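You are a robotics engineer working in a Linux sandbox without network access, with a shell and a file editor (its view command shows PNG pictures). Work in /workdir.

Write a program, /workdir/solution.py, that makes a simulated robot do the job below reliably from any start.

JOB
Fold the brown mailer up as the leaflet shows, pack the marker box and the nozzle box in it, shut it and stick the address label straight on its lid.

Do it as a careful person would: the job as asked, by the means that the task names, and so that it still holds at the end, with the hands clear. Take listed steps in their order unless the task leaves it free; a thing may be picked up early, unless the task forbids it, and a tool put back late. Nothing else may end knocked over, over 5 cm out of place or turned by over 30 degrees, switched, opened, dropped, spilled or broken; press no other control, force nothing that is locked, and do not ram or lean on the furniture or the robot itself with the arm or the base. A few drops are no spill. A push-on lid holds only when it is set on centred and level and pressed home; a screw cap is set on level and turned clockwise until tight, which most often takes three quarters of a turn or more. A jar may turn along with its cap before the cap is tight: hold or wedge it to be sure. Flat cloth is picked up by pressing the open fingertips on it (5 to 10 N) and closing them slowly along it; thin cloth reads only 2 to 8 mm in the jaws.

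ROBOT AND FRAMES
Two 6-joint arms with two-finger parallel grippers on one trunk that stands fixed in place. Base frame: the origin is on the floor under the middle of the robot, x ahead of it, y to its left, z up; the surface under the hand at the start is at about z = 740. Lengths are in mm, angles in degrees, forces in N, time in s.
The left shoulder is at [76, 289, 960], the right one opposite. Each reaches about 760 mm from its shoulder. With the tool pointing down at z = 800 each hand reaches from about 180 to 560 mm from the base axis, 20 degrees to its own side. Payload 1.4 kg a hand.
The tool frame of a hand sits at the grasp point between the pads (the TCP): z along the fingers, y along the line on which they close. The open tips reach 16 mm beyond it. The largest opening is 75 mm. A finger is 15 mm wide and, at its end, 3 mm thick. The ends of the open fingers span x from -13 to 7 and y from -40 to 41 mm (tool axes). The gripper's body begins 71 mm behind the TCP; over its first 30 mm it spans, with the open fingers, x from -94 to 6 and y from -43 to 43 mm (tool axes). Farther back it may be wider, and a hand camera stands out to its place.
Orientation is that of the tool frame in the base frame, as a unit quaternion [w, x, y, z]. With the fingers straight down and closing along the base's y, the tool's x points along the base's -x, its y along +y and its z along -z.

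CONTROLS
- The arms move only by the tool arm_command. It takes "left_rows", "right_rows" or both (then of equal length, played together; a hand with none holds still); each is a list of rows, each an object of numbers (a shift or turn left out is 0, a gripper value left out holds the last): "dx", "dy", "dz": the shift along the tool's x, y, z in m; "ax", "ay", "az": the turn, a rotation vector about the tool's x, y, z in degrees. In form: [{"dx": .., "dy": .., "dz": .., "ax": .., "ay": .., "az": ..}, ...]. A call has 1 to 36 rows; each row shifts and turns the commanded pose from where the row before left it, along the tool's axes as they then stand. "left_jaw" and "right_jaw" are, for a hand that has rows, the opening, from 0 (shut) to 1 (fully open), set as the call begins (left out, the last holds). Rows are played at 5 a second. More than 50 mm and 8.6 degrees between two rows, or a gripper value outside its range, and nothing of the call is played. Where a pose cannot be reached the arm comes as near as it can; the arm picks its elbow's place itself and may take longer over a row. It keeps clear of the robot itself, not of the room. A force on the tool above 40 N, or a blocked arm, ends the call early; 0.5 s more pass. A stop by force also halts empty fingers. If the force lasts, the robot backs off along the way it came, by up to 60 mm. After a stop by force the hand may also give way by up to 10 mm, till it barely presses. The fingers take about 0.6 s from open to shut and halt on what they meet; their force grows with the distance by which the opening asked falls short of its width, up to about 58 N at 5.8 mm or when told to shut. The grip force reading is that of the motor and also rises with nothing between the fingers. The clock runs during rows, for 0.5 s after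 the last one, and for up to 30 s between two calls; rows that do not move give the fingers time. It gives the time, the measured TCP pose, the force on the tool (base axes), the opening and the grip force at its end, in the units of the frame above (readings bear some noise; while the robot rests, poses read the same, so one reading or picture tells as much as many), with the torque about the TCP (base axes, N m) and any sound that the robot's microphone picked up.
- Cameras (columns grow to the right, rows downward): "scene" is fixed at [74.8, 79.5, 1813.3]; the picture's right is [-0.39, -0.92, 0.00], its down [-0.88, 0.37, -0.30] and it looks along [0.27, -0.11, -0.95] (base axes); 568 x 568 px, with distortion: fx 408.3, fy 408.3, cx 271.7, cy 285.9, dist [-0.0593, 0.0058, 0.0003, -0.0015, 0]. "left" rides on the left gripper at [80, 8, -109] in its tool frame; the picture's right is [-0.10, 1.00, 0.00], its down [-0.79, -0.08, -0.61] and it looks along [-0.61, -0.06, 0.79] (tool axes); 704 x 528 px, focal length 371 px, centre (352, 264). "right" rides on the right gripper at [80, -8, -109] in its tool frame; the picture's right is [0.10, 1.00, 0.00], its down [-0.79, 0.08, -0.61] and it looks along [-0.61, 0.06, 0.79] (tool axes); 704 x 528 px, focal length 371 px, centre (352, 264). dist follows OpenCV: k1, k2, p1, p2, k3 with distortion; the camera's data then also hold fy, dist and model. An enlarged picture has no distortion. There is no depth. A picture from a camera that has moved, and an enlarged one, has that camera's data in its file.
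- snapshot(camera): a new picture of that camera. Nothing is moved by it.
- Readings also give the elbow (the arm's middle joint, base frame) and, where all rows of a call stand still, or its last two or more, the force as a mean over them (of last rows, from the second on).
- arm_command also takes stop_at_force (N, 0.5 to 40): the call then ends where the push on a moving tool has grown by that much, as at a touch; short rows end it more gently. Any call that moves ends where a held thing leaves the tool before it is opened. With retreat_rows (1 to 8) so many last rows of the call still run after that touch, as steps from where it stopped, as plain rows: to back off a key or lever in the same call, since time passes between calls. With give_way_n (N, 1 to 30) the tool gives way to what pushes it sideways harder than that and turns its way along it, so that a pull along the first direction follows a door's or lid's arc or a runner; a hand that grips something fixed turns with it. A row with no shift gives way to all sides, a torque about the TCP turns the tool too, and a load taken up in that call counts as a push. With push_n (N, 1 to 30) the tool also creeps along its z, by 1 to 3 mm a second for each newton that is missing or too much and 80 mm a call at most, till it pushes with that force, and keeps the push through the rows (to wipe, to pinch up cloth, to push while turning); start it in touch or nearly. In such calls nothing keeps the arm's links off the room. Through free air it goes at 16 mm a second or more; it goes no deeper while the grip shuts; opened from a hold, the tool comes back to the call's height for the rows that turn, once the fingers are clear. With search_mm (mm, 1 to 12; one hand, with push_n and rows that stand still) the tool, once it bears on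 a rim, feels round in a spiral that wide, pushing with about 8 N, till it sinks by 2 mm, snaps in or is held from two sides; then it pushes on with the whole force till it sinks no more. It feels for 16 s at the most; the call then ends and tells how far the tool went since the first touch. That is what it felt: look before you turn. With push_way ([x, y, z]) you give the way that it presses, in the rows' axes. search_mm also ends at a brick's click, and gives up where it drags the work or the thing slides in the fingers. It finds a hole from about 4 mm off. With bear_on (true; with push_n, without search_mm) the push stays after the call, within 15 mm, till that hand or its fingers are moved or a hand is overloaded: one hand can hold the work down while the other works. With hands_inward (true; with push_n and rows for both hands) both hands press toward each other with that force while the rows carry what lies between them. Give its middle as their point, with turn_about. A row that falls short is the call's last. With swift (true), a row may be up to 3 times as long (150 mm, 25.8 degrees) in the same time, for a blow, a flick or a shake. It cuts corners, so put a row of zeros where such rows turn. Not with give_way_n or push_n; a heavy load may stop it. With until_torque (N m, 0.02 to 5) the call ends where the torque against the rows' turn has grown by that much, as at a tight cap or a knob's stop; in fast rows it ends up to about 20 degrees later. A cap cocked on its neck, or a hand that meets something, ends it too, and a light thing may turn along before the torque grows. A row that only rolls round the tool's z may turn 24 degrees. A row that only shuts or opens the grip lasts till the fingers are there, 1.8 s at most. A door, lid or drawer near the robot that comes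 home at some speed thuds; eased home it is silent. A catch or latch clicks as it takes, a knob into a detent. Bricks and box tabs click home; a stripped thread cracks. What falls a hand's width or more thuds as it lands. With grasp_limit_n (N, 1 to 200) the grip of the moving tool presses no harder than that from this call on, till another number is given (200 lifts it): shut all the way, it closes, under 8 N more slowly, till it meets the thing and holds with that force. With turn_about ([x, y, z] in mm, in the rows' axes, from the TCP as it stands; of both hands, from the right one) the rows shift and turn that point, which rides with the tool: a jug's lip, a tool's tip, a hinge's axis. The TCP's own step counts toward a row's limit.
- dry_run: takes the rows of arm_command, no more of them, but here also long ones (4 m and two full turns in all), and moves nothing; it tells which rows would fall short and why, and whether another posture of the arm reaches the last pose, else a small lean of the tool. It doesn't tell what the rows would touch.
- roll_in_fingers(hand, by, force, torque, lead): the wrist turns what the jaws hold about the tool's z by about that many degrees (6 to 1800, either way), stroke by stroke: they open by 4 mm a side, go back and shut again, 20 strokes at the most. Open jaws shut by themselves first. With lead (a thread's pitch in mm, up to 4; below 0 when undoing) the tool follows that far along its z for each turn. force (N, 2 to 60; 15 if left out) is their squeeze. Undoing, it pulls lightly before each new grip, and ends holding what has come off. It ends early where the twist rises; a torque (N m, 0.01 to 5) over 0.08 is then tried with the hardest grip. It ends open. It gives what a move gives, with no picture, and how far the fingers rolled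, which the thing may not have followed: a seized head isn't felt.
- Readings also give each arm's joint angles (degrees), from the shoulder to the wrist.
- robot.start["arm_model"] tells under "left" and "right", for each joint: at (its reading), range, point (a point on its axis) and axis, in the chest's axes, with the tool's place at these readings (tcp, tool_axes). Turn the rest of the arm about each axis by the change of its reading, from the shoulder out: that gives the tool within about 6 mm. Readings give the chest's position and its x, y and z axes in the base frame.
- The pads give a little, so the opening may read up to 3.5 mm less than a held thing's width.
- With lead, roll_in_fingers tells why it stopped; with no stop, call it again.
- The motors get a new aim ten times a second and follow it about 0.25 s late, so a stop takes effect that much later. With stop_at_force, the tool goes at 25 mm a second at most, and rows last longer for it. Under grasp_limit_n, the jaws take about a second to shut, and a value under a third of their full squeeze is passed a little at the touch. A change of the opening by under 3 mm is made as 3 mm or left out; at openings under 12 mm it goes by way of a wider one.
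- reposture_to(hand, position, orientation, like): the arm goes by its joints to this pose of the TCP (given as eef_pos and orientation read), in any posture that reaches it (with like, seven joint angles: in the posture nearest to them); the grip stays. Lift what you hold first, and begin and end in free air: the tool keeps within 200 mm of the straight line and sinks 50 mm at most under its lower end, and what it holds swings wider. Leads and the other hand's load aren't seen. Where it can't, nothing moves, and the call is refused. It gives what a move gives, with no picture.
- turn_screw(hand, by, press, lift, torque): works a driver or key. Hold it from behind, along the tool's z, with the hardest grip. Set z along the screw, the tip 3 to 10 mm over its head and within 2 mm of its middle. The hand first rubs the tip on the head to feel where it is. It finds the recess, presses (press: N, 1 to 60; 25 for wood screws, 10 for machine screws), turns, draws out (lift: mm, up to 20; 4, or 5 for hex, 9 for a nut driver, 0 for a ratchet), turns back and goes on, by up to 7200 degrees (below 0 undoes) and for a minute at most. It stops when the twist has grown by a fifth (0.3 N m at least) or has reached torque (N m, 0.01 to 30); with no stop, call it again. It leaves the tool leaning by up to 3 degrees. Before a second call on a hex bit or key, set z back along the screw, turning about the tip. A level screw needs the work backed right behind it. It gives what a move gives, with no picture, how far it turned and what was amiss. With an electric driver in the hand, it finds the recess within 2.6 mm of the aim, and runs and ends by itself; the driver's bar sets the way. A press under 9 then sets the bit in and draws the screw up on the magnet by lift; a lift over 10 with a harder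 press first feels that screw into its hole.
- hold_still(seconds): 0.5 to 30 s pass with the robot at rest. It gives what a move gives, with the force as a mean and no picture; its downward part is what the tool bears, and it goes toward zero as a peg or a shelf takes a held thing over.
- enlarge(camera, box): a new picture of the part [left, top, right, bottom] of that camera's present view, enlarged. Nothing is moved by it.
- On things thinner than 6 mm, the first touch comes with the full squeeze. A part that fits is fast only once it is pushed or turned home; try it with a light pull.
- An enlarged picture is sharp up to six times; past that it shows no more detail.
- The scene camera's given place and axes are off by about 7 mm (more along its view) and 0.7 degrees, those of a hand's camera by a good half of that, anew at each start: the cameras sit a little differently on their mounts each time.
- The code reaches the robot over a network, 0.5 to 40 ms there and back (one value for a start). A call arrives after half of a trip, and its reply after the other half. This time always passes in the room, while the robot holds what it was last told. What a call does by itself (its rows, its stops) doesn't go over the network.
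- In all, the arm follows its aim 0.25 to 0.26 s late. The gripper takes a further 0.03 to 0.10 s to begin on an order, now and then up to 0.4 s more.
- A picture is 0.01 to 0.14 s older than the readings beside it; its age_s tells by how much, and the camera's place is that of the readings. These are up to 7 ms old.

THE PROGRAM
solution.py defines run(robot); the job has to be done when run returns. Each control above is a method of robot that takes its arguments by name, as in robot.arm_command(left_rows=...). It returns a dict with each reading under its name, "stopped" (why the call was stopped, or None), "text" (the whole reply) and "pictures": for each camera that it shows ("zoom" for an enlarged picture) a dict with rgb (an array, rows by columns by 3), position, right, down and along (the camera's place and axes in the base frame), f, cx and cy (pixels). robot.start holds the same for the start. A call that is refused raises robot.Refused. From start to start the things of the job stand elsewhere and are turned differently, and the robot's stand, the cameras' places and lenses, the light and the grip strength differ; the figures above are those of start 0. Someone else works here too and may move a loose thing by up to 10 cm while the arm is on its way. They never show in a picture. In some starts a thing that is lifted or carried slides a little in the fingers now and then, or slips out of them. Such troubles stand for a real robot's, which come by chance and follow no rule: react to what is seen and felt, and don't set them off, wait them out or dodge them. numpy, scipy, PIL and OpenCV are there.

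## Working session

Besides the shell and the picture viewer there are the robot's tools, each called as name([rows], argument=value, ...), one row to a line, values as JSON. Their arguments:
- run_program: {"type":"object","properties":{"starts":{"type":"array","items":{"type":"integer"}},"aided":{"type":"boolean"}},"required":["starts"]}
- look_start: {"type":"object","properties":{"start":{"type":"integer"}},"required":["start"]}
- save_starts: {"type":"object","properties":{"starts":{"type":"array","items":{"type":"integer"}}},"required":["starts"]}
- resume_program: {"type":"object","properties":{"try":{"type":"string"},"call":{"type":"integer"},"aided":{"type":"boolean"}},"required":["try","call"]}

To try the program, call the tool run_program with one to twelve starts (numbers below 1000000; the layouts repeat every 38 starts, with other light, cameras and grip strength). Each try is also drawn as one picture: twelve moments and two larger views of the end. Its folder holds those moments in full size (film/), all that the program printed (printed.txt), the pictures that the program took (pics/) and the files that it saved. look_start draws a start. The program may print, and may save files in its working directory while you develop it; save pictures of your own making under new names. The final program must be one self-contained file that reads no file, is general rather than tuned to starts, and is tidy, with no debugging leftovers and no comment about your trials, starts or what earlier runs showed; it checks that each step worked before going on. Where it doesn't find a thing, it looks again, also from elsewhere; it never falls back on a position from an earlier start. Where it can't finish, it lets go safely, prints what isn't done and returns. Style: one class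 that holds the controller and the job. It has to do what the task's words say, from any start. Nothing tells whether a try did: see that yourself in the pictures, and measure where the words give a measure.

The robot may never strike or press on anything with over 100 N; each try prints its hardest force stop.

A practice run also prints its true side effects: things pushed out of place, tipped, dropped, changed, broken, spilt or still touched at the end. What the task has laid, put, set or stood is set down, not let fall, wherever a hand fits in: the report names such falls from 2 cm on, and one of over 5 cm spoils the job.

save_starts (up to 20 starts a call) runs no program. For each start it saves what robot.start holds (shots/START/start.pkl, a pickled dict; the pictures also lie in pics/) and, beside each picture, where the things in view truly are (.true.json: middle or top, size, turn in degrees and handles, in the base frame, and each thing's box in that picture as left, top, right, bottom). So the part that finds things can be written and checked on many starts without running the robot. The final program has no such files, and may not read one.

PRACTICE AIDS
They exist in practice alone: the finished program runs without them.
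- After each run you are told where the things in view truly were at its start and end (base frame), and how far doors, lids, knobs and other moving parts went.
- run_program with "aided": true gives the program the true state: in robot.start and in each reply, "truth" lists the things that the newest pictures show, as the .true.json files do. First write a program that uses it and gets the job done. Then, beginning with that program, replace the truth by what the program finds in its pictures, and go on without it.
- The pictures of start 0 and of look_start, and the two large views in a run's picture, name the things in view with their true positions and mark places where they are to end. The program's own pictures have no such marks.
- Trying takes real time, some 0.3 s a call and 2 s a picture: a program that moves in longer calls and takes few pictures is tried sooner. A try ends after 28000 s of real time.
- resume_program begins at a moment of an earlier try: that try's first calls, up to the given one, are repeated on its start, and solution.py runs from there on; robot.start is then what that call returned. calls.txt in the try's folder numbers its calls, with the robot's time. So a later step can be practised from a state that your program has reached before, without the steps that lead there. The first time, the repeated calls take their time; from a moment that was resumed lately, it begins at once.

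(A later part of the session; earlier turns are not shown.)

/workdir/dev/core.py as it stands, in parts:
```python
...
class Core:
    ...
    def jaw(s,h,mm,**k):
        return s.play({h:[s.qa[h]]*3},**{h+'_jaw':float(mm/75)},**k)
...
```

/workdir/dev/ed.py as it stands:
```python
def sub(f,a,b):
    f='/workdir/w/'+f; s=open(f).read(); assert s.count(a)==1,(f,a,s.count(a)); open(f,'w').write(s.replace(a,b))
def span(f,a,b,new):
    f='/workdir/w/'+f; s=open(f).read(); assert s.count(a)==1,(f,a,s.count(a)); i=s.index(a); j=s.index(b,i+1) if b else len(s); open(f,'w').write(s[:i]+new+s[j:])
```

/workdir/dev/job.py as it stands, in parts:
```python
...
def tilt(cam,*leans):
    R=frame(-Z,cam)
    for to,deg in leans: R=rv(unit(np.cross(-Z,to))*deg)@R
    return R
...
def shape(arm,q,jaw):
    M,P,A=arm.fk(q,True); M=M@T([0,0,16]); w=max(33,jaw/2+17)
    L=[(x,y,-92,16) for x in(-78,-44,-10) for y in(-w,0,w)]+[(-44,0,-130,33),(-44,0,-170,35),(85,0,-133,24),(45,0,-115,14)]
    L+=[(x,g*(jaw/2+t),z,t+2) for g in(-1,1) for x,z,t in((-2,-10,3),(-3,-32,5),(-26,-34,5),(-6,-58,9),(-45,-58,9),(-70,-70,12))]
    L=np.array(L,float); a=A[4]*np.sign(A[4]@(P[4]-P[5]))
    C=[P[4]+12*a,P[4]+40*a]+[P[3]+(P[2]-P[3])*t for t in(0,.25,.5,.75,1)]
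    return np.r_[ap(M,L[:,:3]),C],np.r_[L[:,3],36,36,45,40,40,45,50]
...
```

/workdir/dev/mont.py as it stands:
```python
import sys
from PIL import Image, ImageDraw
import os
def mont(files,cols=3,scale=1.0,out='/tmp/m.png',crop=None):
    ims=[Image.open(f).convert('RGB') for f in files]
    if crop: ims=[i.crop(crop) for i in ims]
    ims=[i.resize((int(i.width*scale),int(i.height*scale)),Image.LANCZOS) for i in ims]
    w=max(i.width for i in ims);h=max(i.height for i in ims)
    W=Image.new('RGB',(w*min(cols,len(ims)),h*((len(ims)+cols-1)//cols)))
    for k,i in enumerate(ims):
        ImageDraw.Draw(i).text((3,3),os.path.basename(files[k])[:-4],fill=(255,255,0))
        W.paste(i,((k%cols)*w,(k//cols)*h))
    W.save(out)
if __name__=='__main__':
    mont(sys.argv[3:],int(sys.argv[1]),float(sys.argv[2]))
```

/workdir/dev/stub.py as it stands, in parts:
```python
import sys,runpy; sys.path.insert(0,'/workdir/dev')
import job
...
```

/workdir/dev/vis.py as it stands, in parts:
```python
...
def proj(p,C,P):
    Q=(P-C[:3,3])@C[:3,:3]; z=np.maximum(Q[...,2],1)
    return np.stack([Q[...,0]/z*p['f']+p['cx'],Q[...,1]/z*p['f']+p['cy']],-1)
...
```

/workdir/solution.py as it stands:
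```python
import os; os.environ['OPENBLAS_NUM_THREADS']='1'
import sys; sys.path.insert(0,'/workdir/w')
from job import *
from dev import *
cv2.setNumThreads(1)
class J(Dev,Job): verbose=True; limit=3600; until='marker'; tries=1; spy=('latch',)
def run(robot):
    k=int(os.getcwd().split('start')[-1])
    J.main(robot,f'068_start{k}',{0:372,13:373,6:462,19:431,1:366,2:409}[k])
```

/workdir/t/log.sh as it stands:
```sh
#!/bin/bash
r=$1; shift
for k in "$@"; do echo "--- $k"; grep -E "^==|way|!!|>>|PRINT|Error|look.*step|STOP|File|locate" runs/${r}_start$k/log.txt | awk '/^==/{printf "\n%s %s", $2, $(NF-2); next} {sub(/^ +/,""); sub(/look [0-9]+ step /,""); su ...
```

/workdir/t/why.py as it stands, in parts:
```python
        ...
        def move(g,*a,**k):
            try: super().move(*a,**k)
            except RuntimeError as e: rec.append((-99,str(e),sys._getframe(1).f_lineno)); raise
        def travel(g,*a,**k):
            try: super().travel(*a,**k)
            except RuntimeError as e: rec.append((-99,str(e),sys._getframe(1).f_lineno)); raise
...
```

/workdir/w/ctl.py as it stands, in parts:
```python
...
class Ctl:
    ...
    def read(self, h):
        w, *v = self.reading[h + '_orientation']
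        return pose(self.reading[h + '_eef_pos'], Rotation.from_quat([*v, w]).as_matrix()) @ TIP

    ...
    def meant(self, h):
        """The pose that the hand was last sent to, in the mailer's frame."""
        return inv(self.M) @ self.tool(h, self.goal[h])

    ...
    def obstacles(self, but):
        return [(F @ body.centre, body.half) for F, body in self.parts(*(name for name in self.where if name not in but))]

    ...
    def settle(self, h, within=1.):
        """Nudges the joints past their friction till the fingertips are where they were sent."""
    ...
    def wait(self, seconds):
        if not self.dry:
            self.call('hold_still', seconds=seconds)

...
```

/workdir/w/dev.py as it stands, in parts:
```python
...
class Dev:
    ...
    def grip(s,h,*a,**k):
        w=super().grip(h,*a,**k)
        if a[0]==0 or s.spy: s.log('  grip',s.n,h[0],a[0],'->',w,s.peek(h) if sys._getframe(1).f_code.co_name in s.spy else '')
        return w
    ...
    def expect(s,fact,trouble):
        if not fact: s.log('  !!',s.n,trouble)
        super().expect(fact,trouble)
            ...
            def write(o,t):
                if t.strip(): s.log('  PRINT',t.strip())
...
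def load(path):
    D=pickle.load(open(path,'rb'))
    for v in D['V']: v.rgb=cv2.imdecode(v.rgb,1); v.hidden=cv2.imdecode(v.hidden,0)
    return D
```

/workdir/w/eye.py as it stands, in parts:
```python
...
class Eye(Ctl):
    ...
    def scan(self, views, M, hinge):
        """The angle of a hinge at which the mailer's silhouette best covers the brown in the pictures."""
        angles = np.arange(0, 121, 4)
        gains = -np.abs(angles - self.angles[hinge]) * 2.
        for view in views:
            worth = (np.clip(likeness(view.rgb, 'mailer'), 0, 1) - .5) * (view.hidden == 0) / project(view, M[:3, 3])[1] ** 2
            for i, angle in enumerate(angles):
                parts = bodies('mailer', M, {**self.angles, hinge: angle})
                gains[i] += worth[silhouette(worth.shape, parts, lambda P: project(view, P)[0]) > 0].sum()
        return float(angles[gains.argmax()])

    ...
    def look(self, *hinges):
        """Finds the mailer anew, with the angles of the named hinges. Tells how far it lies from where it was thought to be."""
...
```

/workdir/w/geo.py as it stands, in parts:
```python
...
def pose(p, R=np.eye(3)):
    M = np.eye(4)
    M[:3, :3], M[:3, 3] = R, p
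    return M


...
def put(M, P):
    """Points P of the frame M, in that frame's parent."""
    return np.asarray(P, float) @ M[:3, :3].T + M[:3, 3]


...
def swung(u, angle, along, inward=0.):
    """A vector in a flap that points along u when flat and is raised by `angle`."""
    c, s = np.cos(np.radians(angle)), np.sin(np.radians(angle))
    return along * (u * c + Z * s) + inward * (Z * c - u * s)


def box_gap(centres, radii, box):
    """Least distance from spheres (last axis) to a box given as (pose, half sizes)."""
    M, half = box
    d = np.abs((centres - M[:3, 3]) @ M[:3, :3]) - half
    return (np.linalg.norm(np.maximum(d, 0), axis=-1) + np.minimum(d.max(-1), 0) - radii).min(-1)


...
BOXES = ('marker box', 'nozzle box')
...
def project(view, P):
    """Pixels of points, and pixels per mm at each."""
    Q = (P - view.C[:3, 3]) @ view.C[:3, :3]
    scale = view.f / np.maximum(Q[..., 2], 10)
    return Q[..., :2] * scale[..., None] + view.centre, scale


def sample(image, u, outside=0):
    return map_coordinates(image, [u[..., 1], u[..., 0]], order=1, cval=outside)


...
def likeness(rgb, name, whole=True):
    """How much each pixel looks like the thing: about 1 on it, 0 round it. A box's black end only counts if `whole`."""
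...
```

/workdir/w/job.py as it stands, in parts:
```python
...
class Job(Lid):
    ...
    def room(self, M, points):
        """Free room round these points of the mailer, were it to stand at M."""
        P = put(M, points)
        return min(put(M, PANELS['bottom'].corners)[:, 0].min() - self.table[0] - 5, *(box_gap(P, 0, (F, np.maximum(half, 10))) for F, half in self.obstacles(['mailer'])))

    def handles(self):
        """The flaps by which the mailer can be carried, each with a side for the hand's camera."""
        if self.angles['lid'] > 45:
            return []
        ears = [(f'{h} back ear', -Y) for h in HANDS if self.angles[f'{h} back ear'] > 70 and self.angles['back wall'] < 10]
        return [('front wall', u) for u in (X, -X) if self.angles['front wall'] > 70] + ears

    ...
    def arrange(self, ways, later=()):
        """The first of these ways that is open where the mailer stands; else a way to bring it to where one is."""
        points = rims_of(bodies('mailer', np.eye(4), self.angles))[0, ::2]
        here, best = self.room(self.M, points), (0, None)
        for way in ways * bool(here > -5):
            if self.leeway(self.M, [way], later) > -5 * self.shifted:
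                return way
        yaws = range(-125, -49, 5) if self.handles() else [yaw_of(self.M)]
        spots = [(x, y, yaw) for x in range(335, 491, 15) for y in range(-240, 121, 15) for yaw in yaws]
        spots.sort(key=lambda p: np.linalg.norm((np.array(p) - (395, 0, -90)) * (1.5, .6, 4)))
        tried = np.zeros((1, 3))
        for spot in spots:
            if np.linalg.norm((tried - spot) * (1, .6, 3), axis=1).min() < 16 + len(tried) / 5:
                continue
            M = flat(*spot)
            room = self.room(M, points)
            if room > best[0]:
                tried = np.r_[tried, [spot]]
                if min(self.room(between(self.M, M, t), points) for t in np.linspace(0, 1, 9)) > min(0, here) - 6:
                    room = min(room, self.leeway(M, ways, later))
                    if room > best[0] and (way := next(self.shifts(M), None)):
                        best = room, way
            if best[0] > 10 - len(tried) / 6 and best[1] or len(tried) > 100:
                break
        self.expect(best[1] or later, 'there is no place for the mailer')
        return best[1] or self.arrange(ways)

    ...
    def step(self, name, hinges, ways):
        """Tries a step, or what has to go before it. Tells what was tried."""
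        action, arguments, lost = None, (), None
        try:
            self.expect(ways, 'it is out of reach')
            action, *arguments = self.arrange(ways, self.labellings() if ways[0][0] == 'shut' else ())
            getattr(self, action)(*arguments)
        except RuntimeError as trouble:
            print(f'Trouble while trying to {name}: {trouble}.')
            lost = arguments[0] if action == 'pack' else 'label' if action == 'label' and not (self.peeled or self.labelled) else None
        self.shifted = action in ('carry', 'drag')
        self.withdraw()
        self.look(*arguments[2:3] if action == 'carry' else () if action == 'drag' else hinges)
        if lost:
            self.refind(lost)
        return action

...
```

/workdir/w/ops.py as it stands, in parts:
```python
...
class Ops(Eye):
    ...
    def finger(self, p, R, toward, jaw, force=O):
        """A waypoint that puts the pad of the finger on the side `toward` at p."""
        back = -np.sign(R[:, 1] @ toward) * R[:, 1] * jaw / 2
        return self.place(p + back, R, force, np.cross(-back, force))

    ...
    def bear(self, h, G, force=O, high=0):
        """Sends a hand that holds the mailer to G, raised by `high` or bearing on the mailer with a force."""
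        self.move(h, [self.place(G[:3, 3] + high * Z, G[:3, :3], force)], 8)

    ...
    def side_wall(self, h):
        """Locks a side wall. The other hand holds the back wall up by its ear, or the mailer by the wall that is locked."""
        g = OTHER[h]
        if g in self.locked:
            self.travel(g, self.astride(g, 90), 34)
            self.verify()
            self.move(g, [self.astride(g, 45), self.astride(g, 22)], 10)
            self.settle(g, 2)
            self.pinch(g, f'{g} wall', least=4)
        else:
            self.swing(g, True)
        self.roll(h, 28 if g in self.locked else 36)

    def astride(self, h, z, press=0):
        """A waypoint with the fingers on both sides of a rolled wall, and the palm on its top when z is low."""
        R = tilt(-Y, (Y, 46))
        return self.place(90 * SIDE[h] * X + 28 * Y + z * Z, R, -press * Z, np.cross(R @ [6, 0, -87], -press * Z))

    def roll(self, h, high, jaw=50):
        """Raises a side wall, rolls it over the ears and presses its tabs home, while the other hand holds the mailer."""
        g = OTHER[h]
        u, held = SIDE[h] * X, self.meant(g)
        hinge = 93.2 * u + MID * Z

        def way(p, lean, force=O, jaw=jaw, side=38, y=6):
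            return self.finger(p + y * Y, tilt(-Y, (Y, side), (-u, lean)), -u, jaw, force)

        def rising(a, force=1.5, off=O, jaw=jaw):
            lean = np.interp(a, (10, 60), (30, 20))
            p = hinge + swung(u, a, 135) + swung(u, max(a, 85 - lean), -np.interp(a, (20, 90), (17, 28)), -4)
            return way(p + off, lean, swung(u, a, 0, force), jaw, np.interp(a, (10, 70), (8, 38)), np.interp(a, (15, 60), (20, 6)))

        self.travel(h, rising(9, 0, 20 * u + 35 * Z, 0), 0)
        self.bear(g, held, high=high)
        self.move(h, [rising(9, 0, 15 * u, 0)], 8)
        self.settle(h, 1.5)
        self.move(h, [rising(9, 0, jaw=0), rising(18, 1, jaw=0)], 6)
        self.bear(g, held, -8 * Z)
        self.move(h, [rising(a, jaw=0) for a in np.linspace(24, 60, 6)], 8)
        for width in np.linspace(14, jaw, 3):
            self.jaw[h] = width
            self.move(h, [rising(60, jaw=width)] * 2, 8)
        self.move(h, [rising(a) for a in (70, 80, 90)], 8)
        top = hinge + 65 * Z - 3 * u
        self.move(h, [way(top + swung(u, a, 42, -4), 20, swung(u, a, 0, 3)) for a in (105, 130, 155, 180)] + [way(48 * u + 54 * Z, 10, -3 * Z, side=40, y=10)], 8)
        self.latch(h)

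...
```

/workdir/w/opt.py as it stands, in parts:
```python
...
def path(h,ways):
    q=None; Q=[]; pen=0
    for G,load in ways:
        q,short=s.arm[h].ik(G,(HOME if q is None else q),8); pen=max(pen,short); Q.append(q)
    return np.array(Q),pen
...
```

```bash
cd /workdir; python - <<'EOF'
import sys; sys.path.insert(0,'/workdir/dev')
from ed import *
span('ops.py',"        self.roll(h, 28 if g in self.locked else 36)","    def astride(","""        self.roll(h)
        self.latch(h)

""")
s=open('/workdir/w/ops.py').read()
s=s[:s.index("    def roll(self")]+'''    def roll(self, h):
        """Slips a finger under a side wall while the other hand lifts the mailer, raises the wall and rolls it over the ears."""
        g = OTHER[h]
        u, held = SIDE[h] * X, self.meant(g)
        hinge, raised = 93.2 * u + MID * Z, pose(held[:3, 3], rot(Y * -3 * SIDE[h] * (g in self.locked)) @ held[:3, :3])

        def way(p, y, side, lean, force=O):
            return self.finger(p + y * Y, tilt(-Y, (Y, side), (-u, lean)), -u, self.jaw[h], force)

        def rising(a, force=1.5, off=O):
            lean = np.interp(a, (10, 60), (32, 20))
            p = hinge + swung(u, a, 135) + swung(u, max(a, 85 - lean), -np.interp(a, (20, 90), (21, 28)), -4)
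            return way(p + off, np.interp(a, (15, 60), (24, 6)), np.interp(a, (10, 70), (8, 38)), lean, swung(u, a, 0, force))

        self.jaw[h] = 0
        self.travel(h, rising(10, 0, 24 * u + 35 * Z))
        self.bear(g, raised, high=38)
        self.move(h, [rising(10, 0, 18 * u)], 8)
        self.settle(h, 1.5)
        self.move(h, [rising(10, 0), rising(18, .5)], 6)
        self.bear(g, held)
        self.bear(g, held, -8 * Z)
        self.move(h, [rising(a) for a in np.linspace(24, 60, 6)], 8)
        for self.jaw[h] in (14, 32, 50):
            self.move(h, [rising(60)] * 2, 8)
        self.move(h, [rising(a) for a in (70, 80, 90)] +
                  [way(hinge + 65 * Z - 3 * u + swung(u, a, 42, -4), 6, 38, 20, swung(u, a, 0, 3)) for a in (105, 130, 155, 180)] +
                  [way(48 * u + 54 * Z, 10, 40, 10, -3 * Z)], 8)
        self.jaw[h] = 25
        self.move(h, [way(72 * u + 50 * Z, 12, 42, 0, -2 * Z)], 4, grasp_limit_n=200)
        self.wait(3)
        self.move(h, [way(74 * u + 26 * Z, 26, 46, 0, -Z)], 6)

    def latch(self, h):
        """Holds the tabs of a rolled wall over their slots, between fingers that hardly squeeze, and presses them home with the palm."""
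        self.heard = ''
        for width in (10.3, 9.8, 10.7, 10, 9.4, 10.4, 11.1, 9.9, 10.6, 9.2):
            self.jaw[h] = 15
            self.move(h, [self.astride(h, 19)] * 2, 12)
            self.grip(h, width)
            self.move(h, [self.astride(h, 15, 3)] + [self.astride(h, 14, 21)] * 4, 12)
            if 'click' in self.heard or self.dry:
                break
        self.grip(h, 16)
        self.wait(3)
        self.move(h, [self.astride(h, 22)], 12)
        self.expect('click' in self.heard, f'the {h} wall did not click home')
        self.locked += (h,)
        self.angles.update({f'{h} {name}': 90. for name in ('outer wall', 'wall top', 'inner wall', 'front ear', 'back ear')})
        self.angles.update({'front wall': 90., 'back wall': 90.})
'''
open('/workdir/w/ops.py','w').write(s)
span('job.py',"        P = put(M, points)","    def handles","""        P = put(M, points) + 8 * Z
        return min(put(M, PANELS['bottom'].corners)[:, 0].min() - self.table[0] - 5,
                   *(box_gap(P, 0, (F, np.maximum(half, (10, 10, 14)))) for F, half in self.obstacles(['mailer'])))

""")
sub('job.py',"> min(0, here) - 6:","> max(min(0, here), -5) - 2:")
sub('job.py',"        self.look(*arguments[2:3] if action == 'carry' else () if action == 'drag' else hinges)","        self.look(*() if self.shifted else hinges)")
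sub('eye.py',"""        angles = np.arange(0, 121, 4)
        gains = -np.abs(angles - self.angles[hinge]) * 2.""","""        angles = np.arange(0, 97, 4)
        gains = -np.abs(angles - self.angles[hinge]) * 8.""")
EOF
grep -B3 -A3 "blocked" runs/068_start6/log.txt | head -20 | cut -c1-200; for k in 0 13 24 6 2 19 1; do grep -E "prise +[0-9]+" runs/068_start$k/log.txt | sed -n '1,20p' | awk '{print}' | grep -E "prise 12[0-9] " | tail -3 | head -2| cut -c1-120; done; ls /tmp/ov*.pkl | wc -l; cat t/why.py
```

```text
  way back_ear right 0s
  look 83 hold slr moved 1 M(411,-152,-107) err (-0,-1,0.2) 1.00/347  0.2s
     84 hold 31 l at [ 2.2 42.5 12.4] lag [-2.2  2.5 -0.4] w 74.9 lead 1.0
  >> 89 stopped in row 8 (left hand): the arm was blocked (hand on something outside); the commanded pose is now the measured one
  PRINT Trouble while trying to fold the right back ear: the left arm was stopped: stopped in row 8 (left hand): the arm was blocked (hand on something outside); the commanded pose is now the measured
     90 lift 274 l at [-24.8  31.5  52.1] lag [2.3 3.  6.3] w 74.9 lead 1.5
  look 96 step sr moved 1 M(411,-153,-107) err (1,-0,0.3) 1.00/405 1.00/406 rbe 0/0 lbe 0/? 0.4s
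== 97 fold the right back ear t=168 real=250 cpu=19
     219 prise 127 l at [-28.4 -57.9  54.9] lag [-0.7 -2.9 -4. ] w 74.9 lead 3.7
     220 prise 127 l at [-28.7 -45.8  58.4] lag [-0.4 -5.6 -3.2] w 74.9 lead 3.2
     199 prise 127 l at [-30.1 -53.5  61. ] lag [  1.   -7.3 -10. ] w 75.0 lead 8.7
     200 prise 127 l at [-29.3 -45.3  61. ] lag [ 0.2 -6.1 -5.8] w 75.0 lead 4.8
     256 prise 123 l at [-94.7  85.   39.5] lag [2.5 1.  3.8] w 2.4 lead 0.9
     257 prise 123 l at [-94.7  84.7  33.4] lag [2.5 1.3 2.9] w 2.4 lead 1.0
     248 prise 127 l at [-31.1 -57.2  51.2] lag [ 2.  -3.6 -0.3] w 74.9 lead 3.3
     249 prise 127 l at [-31.1 -45.5  56.5] lag [ 2.  -5.9 -1.2] w 74.9 lead 2.6
     197 prise 127 l at [-26.6 -44.2  67. ] lag [ -2.5 -16.6 -16. ] w 75.0 lead 5.9
     198 prise 127 l at [-26.9 -47.3  60.5] lag [-2.2 -4.1 -5.2] w 75.0 lead 2.8
     220 prise 127 r at [ 32.3 -47.8  61.7] lag [ -3.2 -13.  -10.8] w 74.8 lead 5.5
     221 prise 127 r at [ 31.7 -44.5  58.2] lag [-2.6 -6.9 -3. ] w 74.8 lead 2.4
     186 prise 127 r at [ 31.7 -56.6  57.9] lag [-2.6 -4.2 -7. ] w 74.9 lead 6.7
     187 prise 127 r at [ 30.3 -41.5  64.2] lag [-1.2 -9.9 -8.9] w 74.9 lead 4.2
38
import sys; sys.path.insert(0,'/workdir/t')
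from plan import *
def why(s,M,touching,*way):
    rec=[]
    class W(type(s)):
        def follow(g,h,path,**k):
            f=sys._getframe(1); fr=[]
            while f and f.f_code.co_name!='rehearse':
                if f.f_code.co_name not in('move','travel','bear'): fr.append('%s:%d'%(f.f_code.co_name,f.f_lineno))
                f=f.f_back
            g.fr=fr[0]; return super().follow(h,path,**k)
        def apart(g,h,c,r,postures):
            o,z=g.spheres(OTHER[h],postures[OTHER[h]],g.jaw[OTHER[h]]); D=np.linalg.norm(c[...,None,:]-o,axis=-1)-z-r[:,None]
            k='cmd' if postures is g.sent else 'goal'
            if hasattr(g,'fr') and c.ndim==3:
                i=np.unravel_index(D.argmin(),D.shape); rec.append((D.min().round(),k,'arm',g.fr,h[0],int(i[-2]),int(i[-1]))); rec.append((box_gap(c,r,PLATFORM).min().round(),k,'platform',g.fr,h[0]))
            return super().apart(h,c,r,postures)
        def clearance(g,h,q,jaw,touching=()):
            if hasattr(g,'fr') and np.ndim(q)==2:
                c,r=g.spheres(h,q,jaw)
                for n in g.where:
                    if n not in touching: rec.append((min(box_gap(c,r,(F@b.centre,b.half)).min() for F,b in g.parts(n)).round(),n,g.fr,h[0]))
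            return super().clearance(h,q,jaw,touching)
        def move(g,*a,**k):
            try: super().move(*a,**k)
            except RuntimeError as e: rec.append((-99,str(e),sys._getframe(1).f_lineno)); raise
        def travel(g,*a,**k):
            try: super().travel(*a,**k)
            except RuntimeError as e: rec.append((-99,str(e),sys._getframe(1).f_lineno)); raise
    t=copy.copy(s); t.__class__=W; r=t.rehearse(M,touching,*way)
    return round(r),[' '.join(map(str,x)) for x in sorted(rec,key=lambda x:x[0])[:3] if x[0]<12]
if __name__=='__main__':
    s=setup(35)
    for sp in((408,-31,-90),(395,0,-90),(440,0,-90),(400,-150,-90),(380,-150,-120),(450,60,-60)):
        for h in HANDS: print(sp,h,*why(s,flat(*sp),(),'front_wall',h))
    s.locked=HANDS; s.angles={n:90. for n in PANELS}; s.angles['bottom']=0
    for end in(1,-1): print(why(s,flat(380,0,-90),('label','feeder'),'label','right',end,55))
```

```bash
cd /workdir && export OPENBLAS_NUM_THREADS=1; (timeout 280 python t/plan.py 13 0 6 19 > /tmp/p1.txt 2>&1 &) ; timeout 280 python t/plan.py 2 1 24 35 > /tmp/p2.txt 2>&1; sleep 5; cat /tmp/p1.txt /tmp/p2.txt | cut -c1-400
```

```text
13 (287,113,-102) be be [cl lbe10 410,45,-105] p1 fw [cl fw10 380,45,-95] fe fe bw sw [cl fw10 395,90,-70] sw p p [cl fw10 395,0,-90] w [cr fw10 395,-15,-85] w c [cr fw10 425,-75,-80] s l1 43s
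0 (382,-150,-122) be [cr rbe10 380,-90,-95] be [cr rbe10 425,-150,-90] p1 fw fe fe bw sw [cr fw10 395,0,-90] sw p p w w c [cr fw10 425,-75,-80] s l1 36s
2 (400,-154,-84) [dr -50 380,-165,-84] be1 [cr lbe10 335,-120,-90] be [cr lbe10 410,-210,-105] p1 fw1 fe [cr fw10 410,-165,-95] fe bw sw [cr fw10 380,-30,-80] sw p p [cr fw10 395,-30,-95] w [cr fw10 395,-30,-85] w c s l 24s
1 (477,57,-64) be1 [cl lbe10 440,-15,-90] be p fw fe fe [cr fw10 440,0,-95] bw sw sw p p(10,0,-12) w [cr fw10 440,-45,-85] w c1 [cr fw10 440,-90,-85] s l1 30s
24 (447,-25,-54) be1 [cl lbe10 395,0,-90] be [cl lbe10 425,0,-110] p1 fw [cl fw10 395,0,-90] fe fe bw sw sw p p w w c s l 25s
35 (408,-31,-90) be be [cr rbe10 425,-90,-80] p fw fe [cr fw10 395,-45,-95] fe bw sw [cr fw10 395,30,-90] sw p p w w c s l 26s
```

```bash
cd /workdir && cat /tmp/p1.txt | tail -2 | cut -c1-300; sed -i "s/until='marker'; tries=1; spy=('latch',)/until=None; tries=2; spy=('latch','shut','stow','lay_label','take_label')/" solution.py
```

```text
0 (382,-150,-122) be [cr rbe10 380,-90,-95] be [cr rbe10 425,-150,-90] p1 fw fe fe bw sw [cr fw10 395,0,-90] sw p p w w c [cr fw10 425,-75,-80] s l1 36s
6 (455,-174,-108) [dr -50 395,-135,-108] be [cr rbe10 395,-135,-95] be [cr rbe10 425,-120,-90] p1 fw fe fe bw [cr fw10 380,-120,-80] sw [cr fw10 395,0,-90] sw p p w w c [cr fw10 410,-75,-80] s l1 32s
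```

resume_program(try="068_start13", call=373, aided=true)

```text
start 13: the program ran to its end; ended at 858 s after 181 calls; force stops 0; side effects: none; picture: runs/073_start13/film.png
truly, at the start (base frame, mm): brown mailer middle [287.0, 113.0, 741.0], turned -102.0 degrees; marker box middle [345.0, 510.0, 758.0], turned -28.0 degrees; brown mailer inside top [291.0, 112.0, 743.0], turned -102.0 degrees; nozzle box middle [419.0, 471.0, 758.0], turned -28.0 degrees; address label middle [417.0, -276.0, 815.0], turned -60.0 degrees; brown mailer right outer wall middle [260.0, -10.0, 741.0], turned to -0.0 degrees (shut 90.0, open 0.0); brown mailer right wall top middle [252.0, -45.0, 741.0], turned to 0.0 degrees (shut 90.0, open 0.0); brown mailer right back ear middle [348.0, -18.0, 741.0], turned to 0.0 degrees (shut 90.0, open 0.0); brown mailer right inner wall middle [244.0, -79.0, 741.0], turned to 0.0 degrees (shut 90.0, open 0.0); brown mailer right front ear middle [176.0, 20.0, 741.0], turned to -0.0 degrees (shut 90.0, open 0.0); brown mailer back wall middle [374.0, 94.0, 741.0], turned to -0.0 degrees (shut 90.0, open 0.0); brown mailer front wall middle [200.0, 132.0, 741.0], turned to 0.0 degrees (shut 90.0, open 0.0); brown mailer right lid wing middle [436.0, -28.0, 741.0], turned to 0.0 degrees (shut 90.0, open 0.0); brown mailer lid middle [459.0, 75.0, 741.0], turned to -0.0 degrees (shut 90.0, open 0.0); brown mailer left outer wall middle [314.0, 236.0, 741.0], turned to -0.0 degrees (shut 90.0, open 0.0); brown mailer left back ear middle [397.0, 207.0, 741.0], turned to 0.0 degrees (shut 90.0, open 0.0)
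truly, at the end (base frame, mm): brown mailer middle [389.0, 95.0, 741.0], turned -67.0 degrees; marker box middle [396.0, 70.0, 785.0], turned -160.0 degrees; brown mailer inside top [392.0, 96.0, 743.0], turned -67.0 degrees; nozzle box middle [419.0, 471.0, 758.0], turned -28.0 degrees; address label middle [417.0, -276.0, 815.0], turned -60.0 degrees; brown mailer left lid wing middle [400.0, 215.0, 862.0], turned to 0.4 degrees (shut 90.0, open 0.0); web order board middle [378.0, 482.0, 744.0], turned -28.0 degrees; brown mailer left wall top middle [353.0, 178.0, 807.0], turned to 88.3 degrees (shut 90.0, open 0.0); label feeder middle [452.0, -256.0, 777.0], turned -60.0 degrees; brown mailer left outer wall middle [352.0, 181.0, 774.0], turned to 89.6 degrees (shut 90.0, open 0.0); brown mailer left inner wall middle [355.0, 174.0, 775.0], turned to 91.1 degrees (shut 90.0, open 0.0); brown mailer left front ear middle [324.0, 165.0, 773.0], turned to 89.5 degrees (shut 90.0, open 0.0); brown mailer tuck flap middle [444.0, 119.0, 945.0], turned to 0.1 degrees (shut 90.0, open 0.0); brown mailer lid middle [442.0, 118.0, 861.0], turned to -0.5 degrees (shut 90.0, open 0.0); web order leaflet middle [645.0, 420.0, 873.0], turned -90.0 degrees; brown mailer back wall middle [441.0, 117.0, 774.0], turned to 89.3 degrees (shut 90.0, open 0.0)
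truly, parts that move: brown mailer right outer wall turns from 90 (shut) to 0 (open) degrees: -0 at the start, -0 to 90.2 on the way, 89.6 at the end; brown mailer right wall top turns from 90 (shut) to 0 (open) degrees: 0 at the start, 0 to 98.2 on the way, 93.6 at the end; brown mailer right back ear turns from 90 (shut) to 0 (open) degrees: 0 at the start, 0 to 89.7 on the way, 89.5 at the end; brown mailer right inner wall turns from 90 (shut) to 0 (open) degrees: 0 at the start, -0.2 to 98.9 on the way, 85.8 at the end; brown mailer right front ear turns from 90 (shut) to 0 (open) degrees: -0 at the start, -0 to 89.7 on the way, 89.5 at the end; brown mailer back wall turns from 90 (shut) to 0 (open) degrees: -0 at the start, -0 to 89.3 on the way, 89.3 at the end; brown mailer front wall turns from 90 (shut) to 0 (open) degrees: 0 at the start, 0 to 89.6 on the way, 89 at the end; brown mailer right lid wing turns from 90 (shut) to 0 (open) degrees: 0 at the start, 0 to 0.6 on the way, 0.5 at the end
```

```bash
cd /workdir; t/log.sh 073 13 | cut -c1-420; grep -E "latch|grip.* [lr] (9|1[01])" runs/073_start13/log.txt | sed -e 's/\(low\|liw\|lwt\|lbe\|lfe\|rbe\|row\|riw\|rwt\|rfe\)=[0-9]* //g' | cut -c1-170 | head -30
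```

```text
--- 13

374 t=604 | way side_wall left | >> 411 stopped in row 10 (left hand): the held thing left the tool; the commanded pose is now the measured one | >> 419 heard: click, click | slr mv29 M(381,40,-83) err (-2,0,0.2) 0.84/389 0.98/451 lwt 88/86 low 90/89 liw 88/92 riw 0/0 rwt 0/0 bw 88/? row 2/?
436 t=700 | way carry (395,90,-70) left front wall [-1. -0. -0.] 10 | slr mv1 M(395,89,-70) err (-1,0,0.2) 0.93/338 
455 t=727 | way side_wall right | >> 479 stopped in row 4 (right hand): the held thing left the tool; the commanded pose is now the measured one | >> 490 heard: click, click | stopped in row 2 (right hand): the held thing left the tool; the commanded pose is now the measured o | slr mv6 M(393,93,-69) err (-1,0,0.1) 0.95/330 0.94/328  bw 90/? row 89/? rwt 87/? riw 88/?
511 t=812 | way pack marker box left (1, 10, 0, 0) | locate 513 marker box l mv24 0 err (-25,-1,0.4) 0.98/64 | !! 535 the marker box has mv| locate 535 marker box l mv28 23 err (-6,25,24.3) tilt 30 0.28/20 | T: the marker box has moved. | slr mv14 M(385,91,-67) err (-2,-0,0.6) 0.93/331 
546 t=851 | !! 546 there is no place for the mailer | T: there is no place for the mailer. | slr mv0 M(384,91,-67) err (-2,-0,0.6) 0.93/346 
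550 t=854 | !! 550 there is no place for the mailer | T: there is no place for the mailer. | slr mv0 M(384,91,-67) err (-2,-0,0.6) 0.93/341 
554 t=857
     401 latch 287 l at [-81.9  29.1  23.8] lag [-8.1 -1.1 -4.8] w 16.0 lead 1.4 z23.8 | [89.3 74.3 97.6 tab x77.4 z3.6] M(7,-6,0;2.8,0)
  grip 403 l 10.3 -> 11.0 z23.6 | [89.9 69.4 108.9 tab x84.9 z3.3] M(7,-6,0;2.8,0)
     405 latch 289 l at [-84.6  26.3  12.1] lag [-5.4  1.7  1.9] w 10.8 lead 10.7 z12.1 | bw=86 [89.9 69.5 109.0 tab x85.1 z3.3] M(7,-6,0;2.8,0)
     407 latch 287 l at [-83.3  30.6  22. ] lag [-6.7 -2.6 -3. ] w 15.0 lead 1.4 z22.0 | [89.6 67.6 107.0 tab x80.8 z3.9] M(7,-6,0;2.8,0)
  grip 409 l 9.8 -> 10.1 z22.2 | [90.0 68.7 111.3 tab x86.9 z3.4] M(7,-6,1;2.8,0)
     413 latch 289 l at [-86.2  24.4  10.6] lag [-3.8  3.6  3.4] w 9.9 lead 10.8 z10.6 | bw=86 [89.8 73.5 106.7 tab x86.9 z2.9] M(7,-5,0;2.8,0)
     415 latch 287 l at [-85.9  27.7  19.2] lag [-4.1  0.3 -0.2] w 14.8 lead 1.6 z19.2 | [89.7 75.3 103.9 tab x85.7 z2.7] M(6,-5,1;2.8,0)
  grip 417 l 10.7 -> 11.0 z19.6 | bw=86 [89.8 74.5 104.9 tab x86.0 z2.7] M(6,-5,1;2.8,0)
     419 latch 289 l at [-86.7  20.    7.5] lag [-3.3  8.   6.5] w 10.6 lead 9.3 z7.5 | bw=86 [89.6 88.9 91.3 tab x86.6 z1.1] M(6,-5,0;2.8,0)
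     424 latch 294 l at [-87.1  27.9  20.1] lag [-2.9  0.1  1.9] w 15.8 lead 1.4 z20.1 | [89.6 88.6 90.8 tab x85.7 z1.1] M(5,-5,1;1.8,0)
     482 latch 287 r at [82.8 26.3 25.8] lag [ 7.2  1.7 -6.8] w 18.6 lead 1.9 z25.8 | [90.0 87.0 93.5 tab x87.0 z1.3] [89.3 86.4 79.1 tab x70.0 z3.7] M(-3,-0,0;-0.1,0)
  grip 484 r 10.3 -> 17.1 z26.0 | [90.0 87.0 93.5 tab x87.0 z1.3] [89.9 81.0 86.2 tab x72.0 z3.6] M(-3,-0,0;0.9,0)
     486 latch 289 r at [84.8 22.8 17.9] lag [ 5.2  5.2 -3.9] w 15.8 lead 8.4 z17.9 | [90.0 87.0 93.5 tab x87.0 z1.3] [89.9 76.9 92.5 tab x74.5 z3.6] M(-3,-0,0;0.9,0)
     488 latch 287 r at [84.1 29.  23. ] lag [ 5.9 -1.  -4. ] w 16.5 lead 1.0 z23.0 | [90.1 87.0 93.5 tab x87.0 z1.2] [89.2 77.1 93.1 tab x75.4 z3.6] M(-3,-0,0;0.9,0)
  grip 492 r 9.8 -> 8.7 z22.1 | [89.9 86.9 93.5 tab x86.9 z1.3] [89.7 81.5 98.9 tab x86.9 z1.9] M(-2,0,0;0.9,0)
     494 latch 289 r at [88.9 23.9 15.5] lag [ 1.1  4.1 -1.5] w 8.7 lead 8.9 z15.5 | [89.9 86.9 93.5 tab x86.9 z1.3] [89.7 81.8 98.6 tab x86.9 z1.9] M(-2,0,0;0.9,0)
     499 latch 294 r at [89.7 26.6 18.8] lag [0.3 1.4 3.1] w 15.8 lead 1.1 z18.8 | [90.0 86.9 93.5 tab x86.9 z1.3] [89.6 93.6 85.8 tab x85.7 z0.5] M(-2,0,0;0.9,0)
```

```bash
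cd /workdir && grep -A26 "way pack" runs/073_start13/log.txt | cut -c1-150; ls runs/073_start13/pics | tail -42 | grep png | tr '\n' ' '; python dev/mont.py 2 1 runs/073_start13/ov/513.jpg runs/073_start13/ov/535.jpg
```

```text
  way pack marker box left (1, 10, 0, 0) 0s
  locate 513 marker box l moved 24 0 err (-25,-1,0.4) 0.98/64
     514 pack 16 l at [-384.8   80.4   38.6] lag [0.4 0.7 0.4] w 74.9 lead 0.9 
     515 pack 18 l at [-384.5   77.9   12. ] lag [0.1 3.2 2. ] w 74.9 lead 0.6 
  grip 516 l 0 -> 46.9 
     517 stow 43 l at [-194.2  -19.9   87.4] lag [1.8 2.7 1.8] w 46.9 lead 1.0 z87.4 | liw=91 [89.6 88.4 91.0 tab x85.7 z1.1] M(1,-0,0;-0.1,0)
  look 521 stow slr moved 1 M(393,94,-69) err (-2,0,0.0) 0.86/215  0.1s
     522 stow 45 l at [ -5.7 -12.1  87.4] lag [3.3 2.9 1.7] w 46.9 lead 1.3 z87.4 | liw=91 rwt=93 [89.6 88.4 91.0 tab x85.7 z1.1] M(2,-0,0;-0.0,0)
     525 stow 48 l at [ -4.9 -12.3  82.3] lag [2.5 3.  1.9] w 46.9 lead 1.0 z82.3 | liw=91 rwt=93 [89.6 88.4 91.0 tab x85.7 z1.1] M(2,-0,0;-0.0,0)
     529 stow 50 l at [ 3.2 -2.  25.8] lag [ -5.6   2.8 -16.9] w 46.9 lead 3.8 z25.8 | liw=91 rwt=93 [89.6 88.4 91.0 tab x85.7 z1.1] [89.6 93.6 85.8 t
  grip 531 l 58.9 -> 58.9 z3.3 | liw=91 [89.6 88.3 91.1 tab x85.7 z1.2] M(2,-9,0;2.0,0)
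     533 stow 52 l at [ -3.5 -10.8  87.7] lag [ 1.1 -0.5  1.4] w 58.9 lead 0.8 z87.7 | liw=91 rwt=93 [89.6 88.3 91.1 tab x85.7 z1.2] M(2,-9,0;2.0,0)
  !! 535 the marker box has moved
  locate 535 marker box l moved 28 23 err (-6,25,24.3) tilt 30 0.28/20
  PRINT Trouble while trying to pack the marker box: the marker box has moved.
  look 539 step slr moved 14 M(385,91,-67) err (-2,-0,0.6) 0.93/331  0.2s
discover 545 mb [424.  76.] -59 (-0,33,11.4) tilt 30
== 546 pack the marker box t=851 real=696 cpu=14
  !! 546 there is no place for the mailer
  PRINT Trouble while trying to pack the marker box: there is no place for the mailer.
  look 549 step slr moved 0 M(384,91,-67) err (-2,-0,0.6) 0.93/346  0.2s
== 550 pack the marker box t=854 real=706 cpu=16
  !! 550 there is no place for the mailer
  PRINT Trouble while trying to pack the marker box: there is no place for the mailer.
  look 553 step slr moved 0 M(384,91,-67) err (-2,-0,0.6) 0.93/341  0.2s
== 554 GAVE UP t=857 real=715 cpu=18
573_right.png 576_zoom.png 577_left.png 579_zoom.png 583_zoom.png 585_zoom.png 587_zoom.png 588_left.png 590_zoom.png 591_left.png 592_right.png 593_zoom.png 594_left.png 595_right.png 597_left.png 600_zoom.png 601_left.png 602_right.png 604_zoom.png 605_left.png 606_right.png 
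```

View /tmp/m.png

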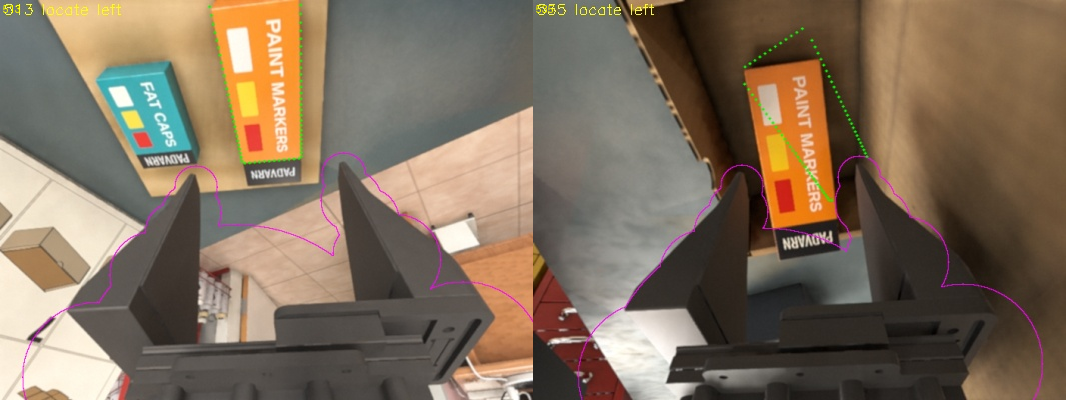

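```bash
cd /workdir && cat > /tmp/blk.py <<'EOF'
import sys,json,glob; sys.path.insert(0,'/workdir/w')
from dev import *
from PIL import Image
out=[]
def meas(rgb,proj,T,name,tag):
    L={'marker box':135,'nozzle box':75}[name]
    f=cv2.GaussianBlur(rgb.astype('f4'),(0,0),.8); light=f.sum(2)+40
    vals=[]
    for e in(1,-1):
        P=np.array([[e*(L/2-d),y,10] for d in np.linspace(1.5,L*.14,6) for y in np.linspace(-20,20,9)]); u=proj(put(T,P))
        if (u<2).any() or (u[:,0]>rgb.shape[1]-3).any() or (u[:,1]>rgb.shape[0]-3).any(): vals.append(None); continue
        vals.append(np.percentile(sample(light,u),[25,60]))
    vals=[v for v in vals if v is not None]
    if not vals: return
    b=min(vals,key=lambda v:v[0]); c=likeness(rgb,name,False)>.9
    if c.sum()<20: return
    br=likeness(rgb,'board')>.8
    out.append((tag,name[0],b[0],b[1],np.median(light),np.percentile(light,90),np.median(light[c]),np.percentile(light[br],75) if br.any() else 0))
for p in sorted(glob.glob('runs/06[68]_start*/ov/*.pkl'))+['runs/073_start13/ov/513.pkl']:
    D=pickle.load(open(p,'rb'))
    if D['tag'] not in('discover','locate') or 'marker box' not in D['where'] : continue
    D=load(p)
    for v in D['V']:
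        for n in BOXES:
            T=D['before'][0].get(n,D['where'][n]); 
            if sample(v.hidden,project(v,T[None,:3,3])[0],1)[0]==0: meas(v.rgb,lambda P:project(v,P)[0],T,n,p.split('/')[1][3:]+v.camera[0])
for o in out[-44:]: print(o[0],o[1],'blk %d %d'%o[2:4],'/med %.2f /p90 %.2f /col %.2f /brd %.2f'%tuple(o[2]/x for x in o[4:]))
EOF
timeout 200 python /tmp/blk.py; python dev/mont.py 3 .55 runs/073_start13/pics/588_left.png runs/073_start13/pics/587_zoom.png runs/073_start13/pics/591_left.png
```

```text
_start25s n blk 307 343 /med 0.80 /p90 0.48 /col 0.79 /brd 0.70
_start35s m blk 185 214 /med 0.53 /p90 0.31 /col 0.45 /brd 0.44
_start35s n blk 162 184 /med 0.47 /p90 0.27 /col 0.43 /brd 0.38
_start35l m blk 230 242 /med 0.60 /p90 0.41 /col 0.73 /brd 0.42
_start35l m blk 490 501 /med 1.12 /p90 0.69 /col 1.02 /brd 0.91
_start35l n blk 224 445 /med 0.52 /p90 0.31 /col 0.50 /brd 0.42
_start0s m blk 175 193 /med 0.54 /p90 0.29 /col 0.43 /brd 0.39
_start0s n blk 294 340 /med 0.90 /p90 0.49 /col 0.80 /brd 0.66
_start0l m blk 238 261 /med 0.63 /p90 0.42 /col 0.56 /brd 0.45
_start0l n blk 287 439 /med 0.76 /p90 0.51 /col 0.65 /brd 0.54
_start0l m blk 217 238 /med 0.57 /p90 0.38 /col 0.44 /brd 0.43
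_start0l n blk 254 472 /med 0.66 /p90 0.45 /col 0.59 /brd 0.51
_start1s m blk 207 270 /med 0.70 /p90 0.42 /col 0.55 /brd 0.56
_start1s n blk 274 312 /med 0.93 /p90 0.56 /col 0.87 /brd 0.74
_start1l n blk 227 229 /med 0.65 /p90 0.45 /col 0.64 /brd 0.49
_start1l m blk 286 290 /med 0.77 /p90 0.49 /col 0.65 /brd 0.60
_start1l n blk 263 343 /med 0.71 /p90 0.45 /col 0.73 /brd 0.55
_start13l m blk 206 300 /med 0.57 /p90 0.36 /col 0.44 /brd 0.42
_start13l n blk 336 529 /med 0.93 /p90 0.59 /col 0.77 /brd 0.69
_start13l m blk 231 268 /med 0.57 /p90 0.39 /col 0.46 /brd 0.45
_start13l n blk 365 500 /med 0.89 /p90 0.61 /col 0.78 /brd 0.71
_start19s m blk 253 299 /med 0.91 /p90 0.48 /col 0.80 /brd 0.74
_start19s n blk 326 387 /med 1.17 /p90 0.62 /col 1.40 /brd 0.95
_start19l m blk 204 424 /med 0.56 /p90 0.36 /col 0.46 /brd 0.40
_start19l n blk 280 516 /med 0.76 /p90 0.50 /col 0.60 /brd 0.55
_start19r n blk 384 393 /med 1.19 /p90 0.88 /col 1.24 /brd 0.91
_start19l m blk 201 391 /med 0.54 /p90 0.37 /col 0.47 /brd 0.40
_start19l n blk 235 528 /med 0.63 /p90 0.43 /col 0.50 /brd 0.47
_start2s m blk 204 288 /med 0.56 /p90 0.32 /col 0.54 /brd 0.44
_start2s n blk 296 349 /med 0.81 /p90 0.46 /col 0.73 /brd 0.64
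_start2l m blk 361 436 /med 0.84 /p90 0.59 /col 1.13 /brd 0.63
_start2l m blk 324 541 /med 0.70 /p90 0.49 /col 0.88 /brd 0.55
_start2l n blk 516 606 /med 1.12 /p90 0.79 /col 0.95 /brd 0.87
_start24s m blk 192 197 /med 0.52 /p90 0.32 /col 0.47 /brd 0.48
_start24l m blk 528 533 /med 1.23 /p90 0.76 /col 1.19 /brd 0.97
_start24l n blk 278 448 /med 0.65 /p90 0.40 /col 0.57 /brd 0.51
_start6s m blk 160 263 /med 0.54 /p90 0.31 /col 0.83 /brd 0.49
_start6s n blk 261 337 /med 0.88 /p90 0.51 /col 0.75 /brd 0.80
_start6l m blk 215 218 /med 0.64 /p90 0.42 /col 0.52 /brd 0.49
_start6l n blk 387 473 /med 1.15 /p90 0.76 /col 1.03 /brd 0.89
_start6r n blk 263 305 /med 0.77 /p90 0.56 /col 0.85 /brd 0.58
_start6l m blk 221 342 /med 0.64 /p90 0.36 /col 0.52 /brd 0.50
_start13l m blk 287 365 /med 0.70 /p90 0.43 /col 0.58 /brd 0.54
_start13l n blk 338 474 /med 0.83 /p90 0.51 /col 0.72 /brd 0.63
```

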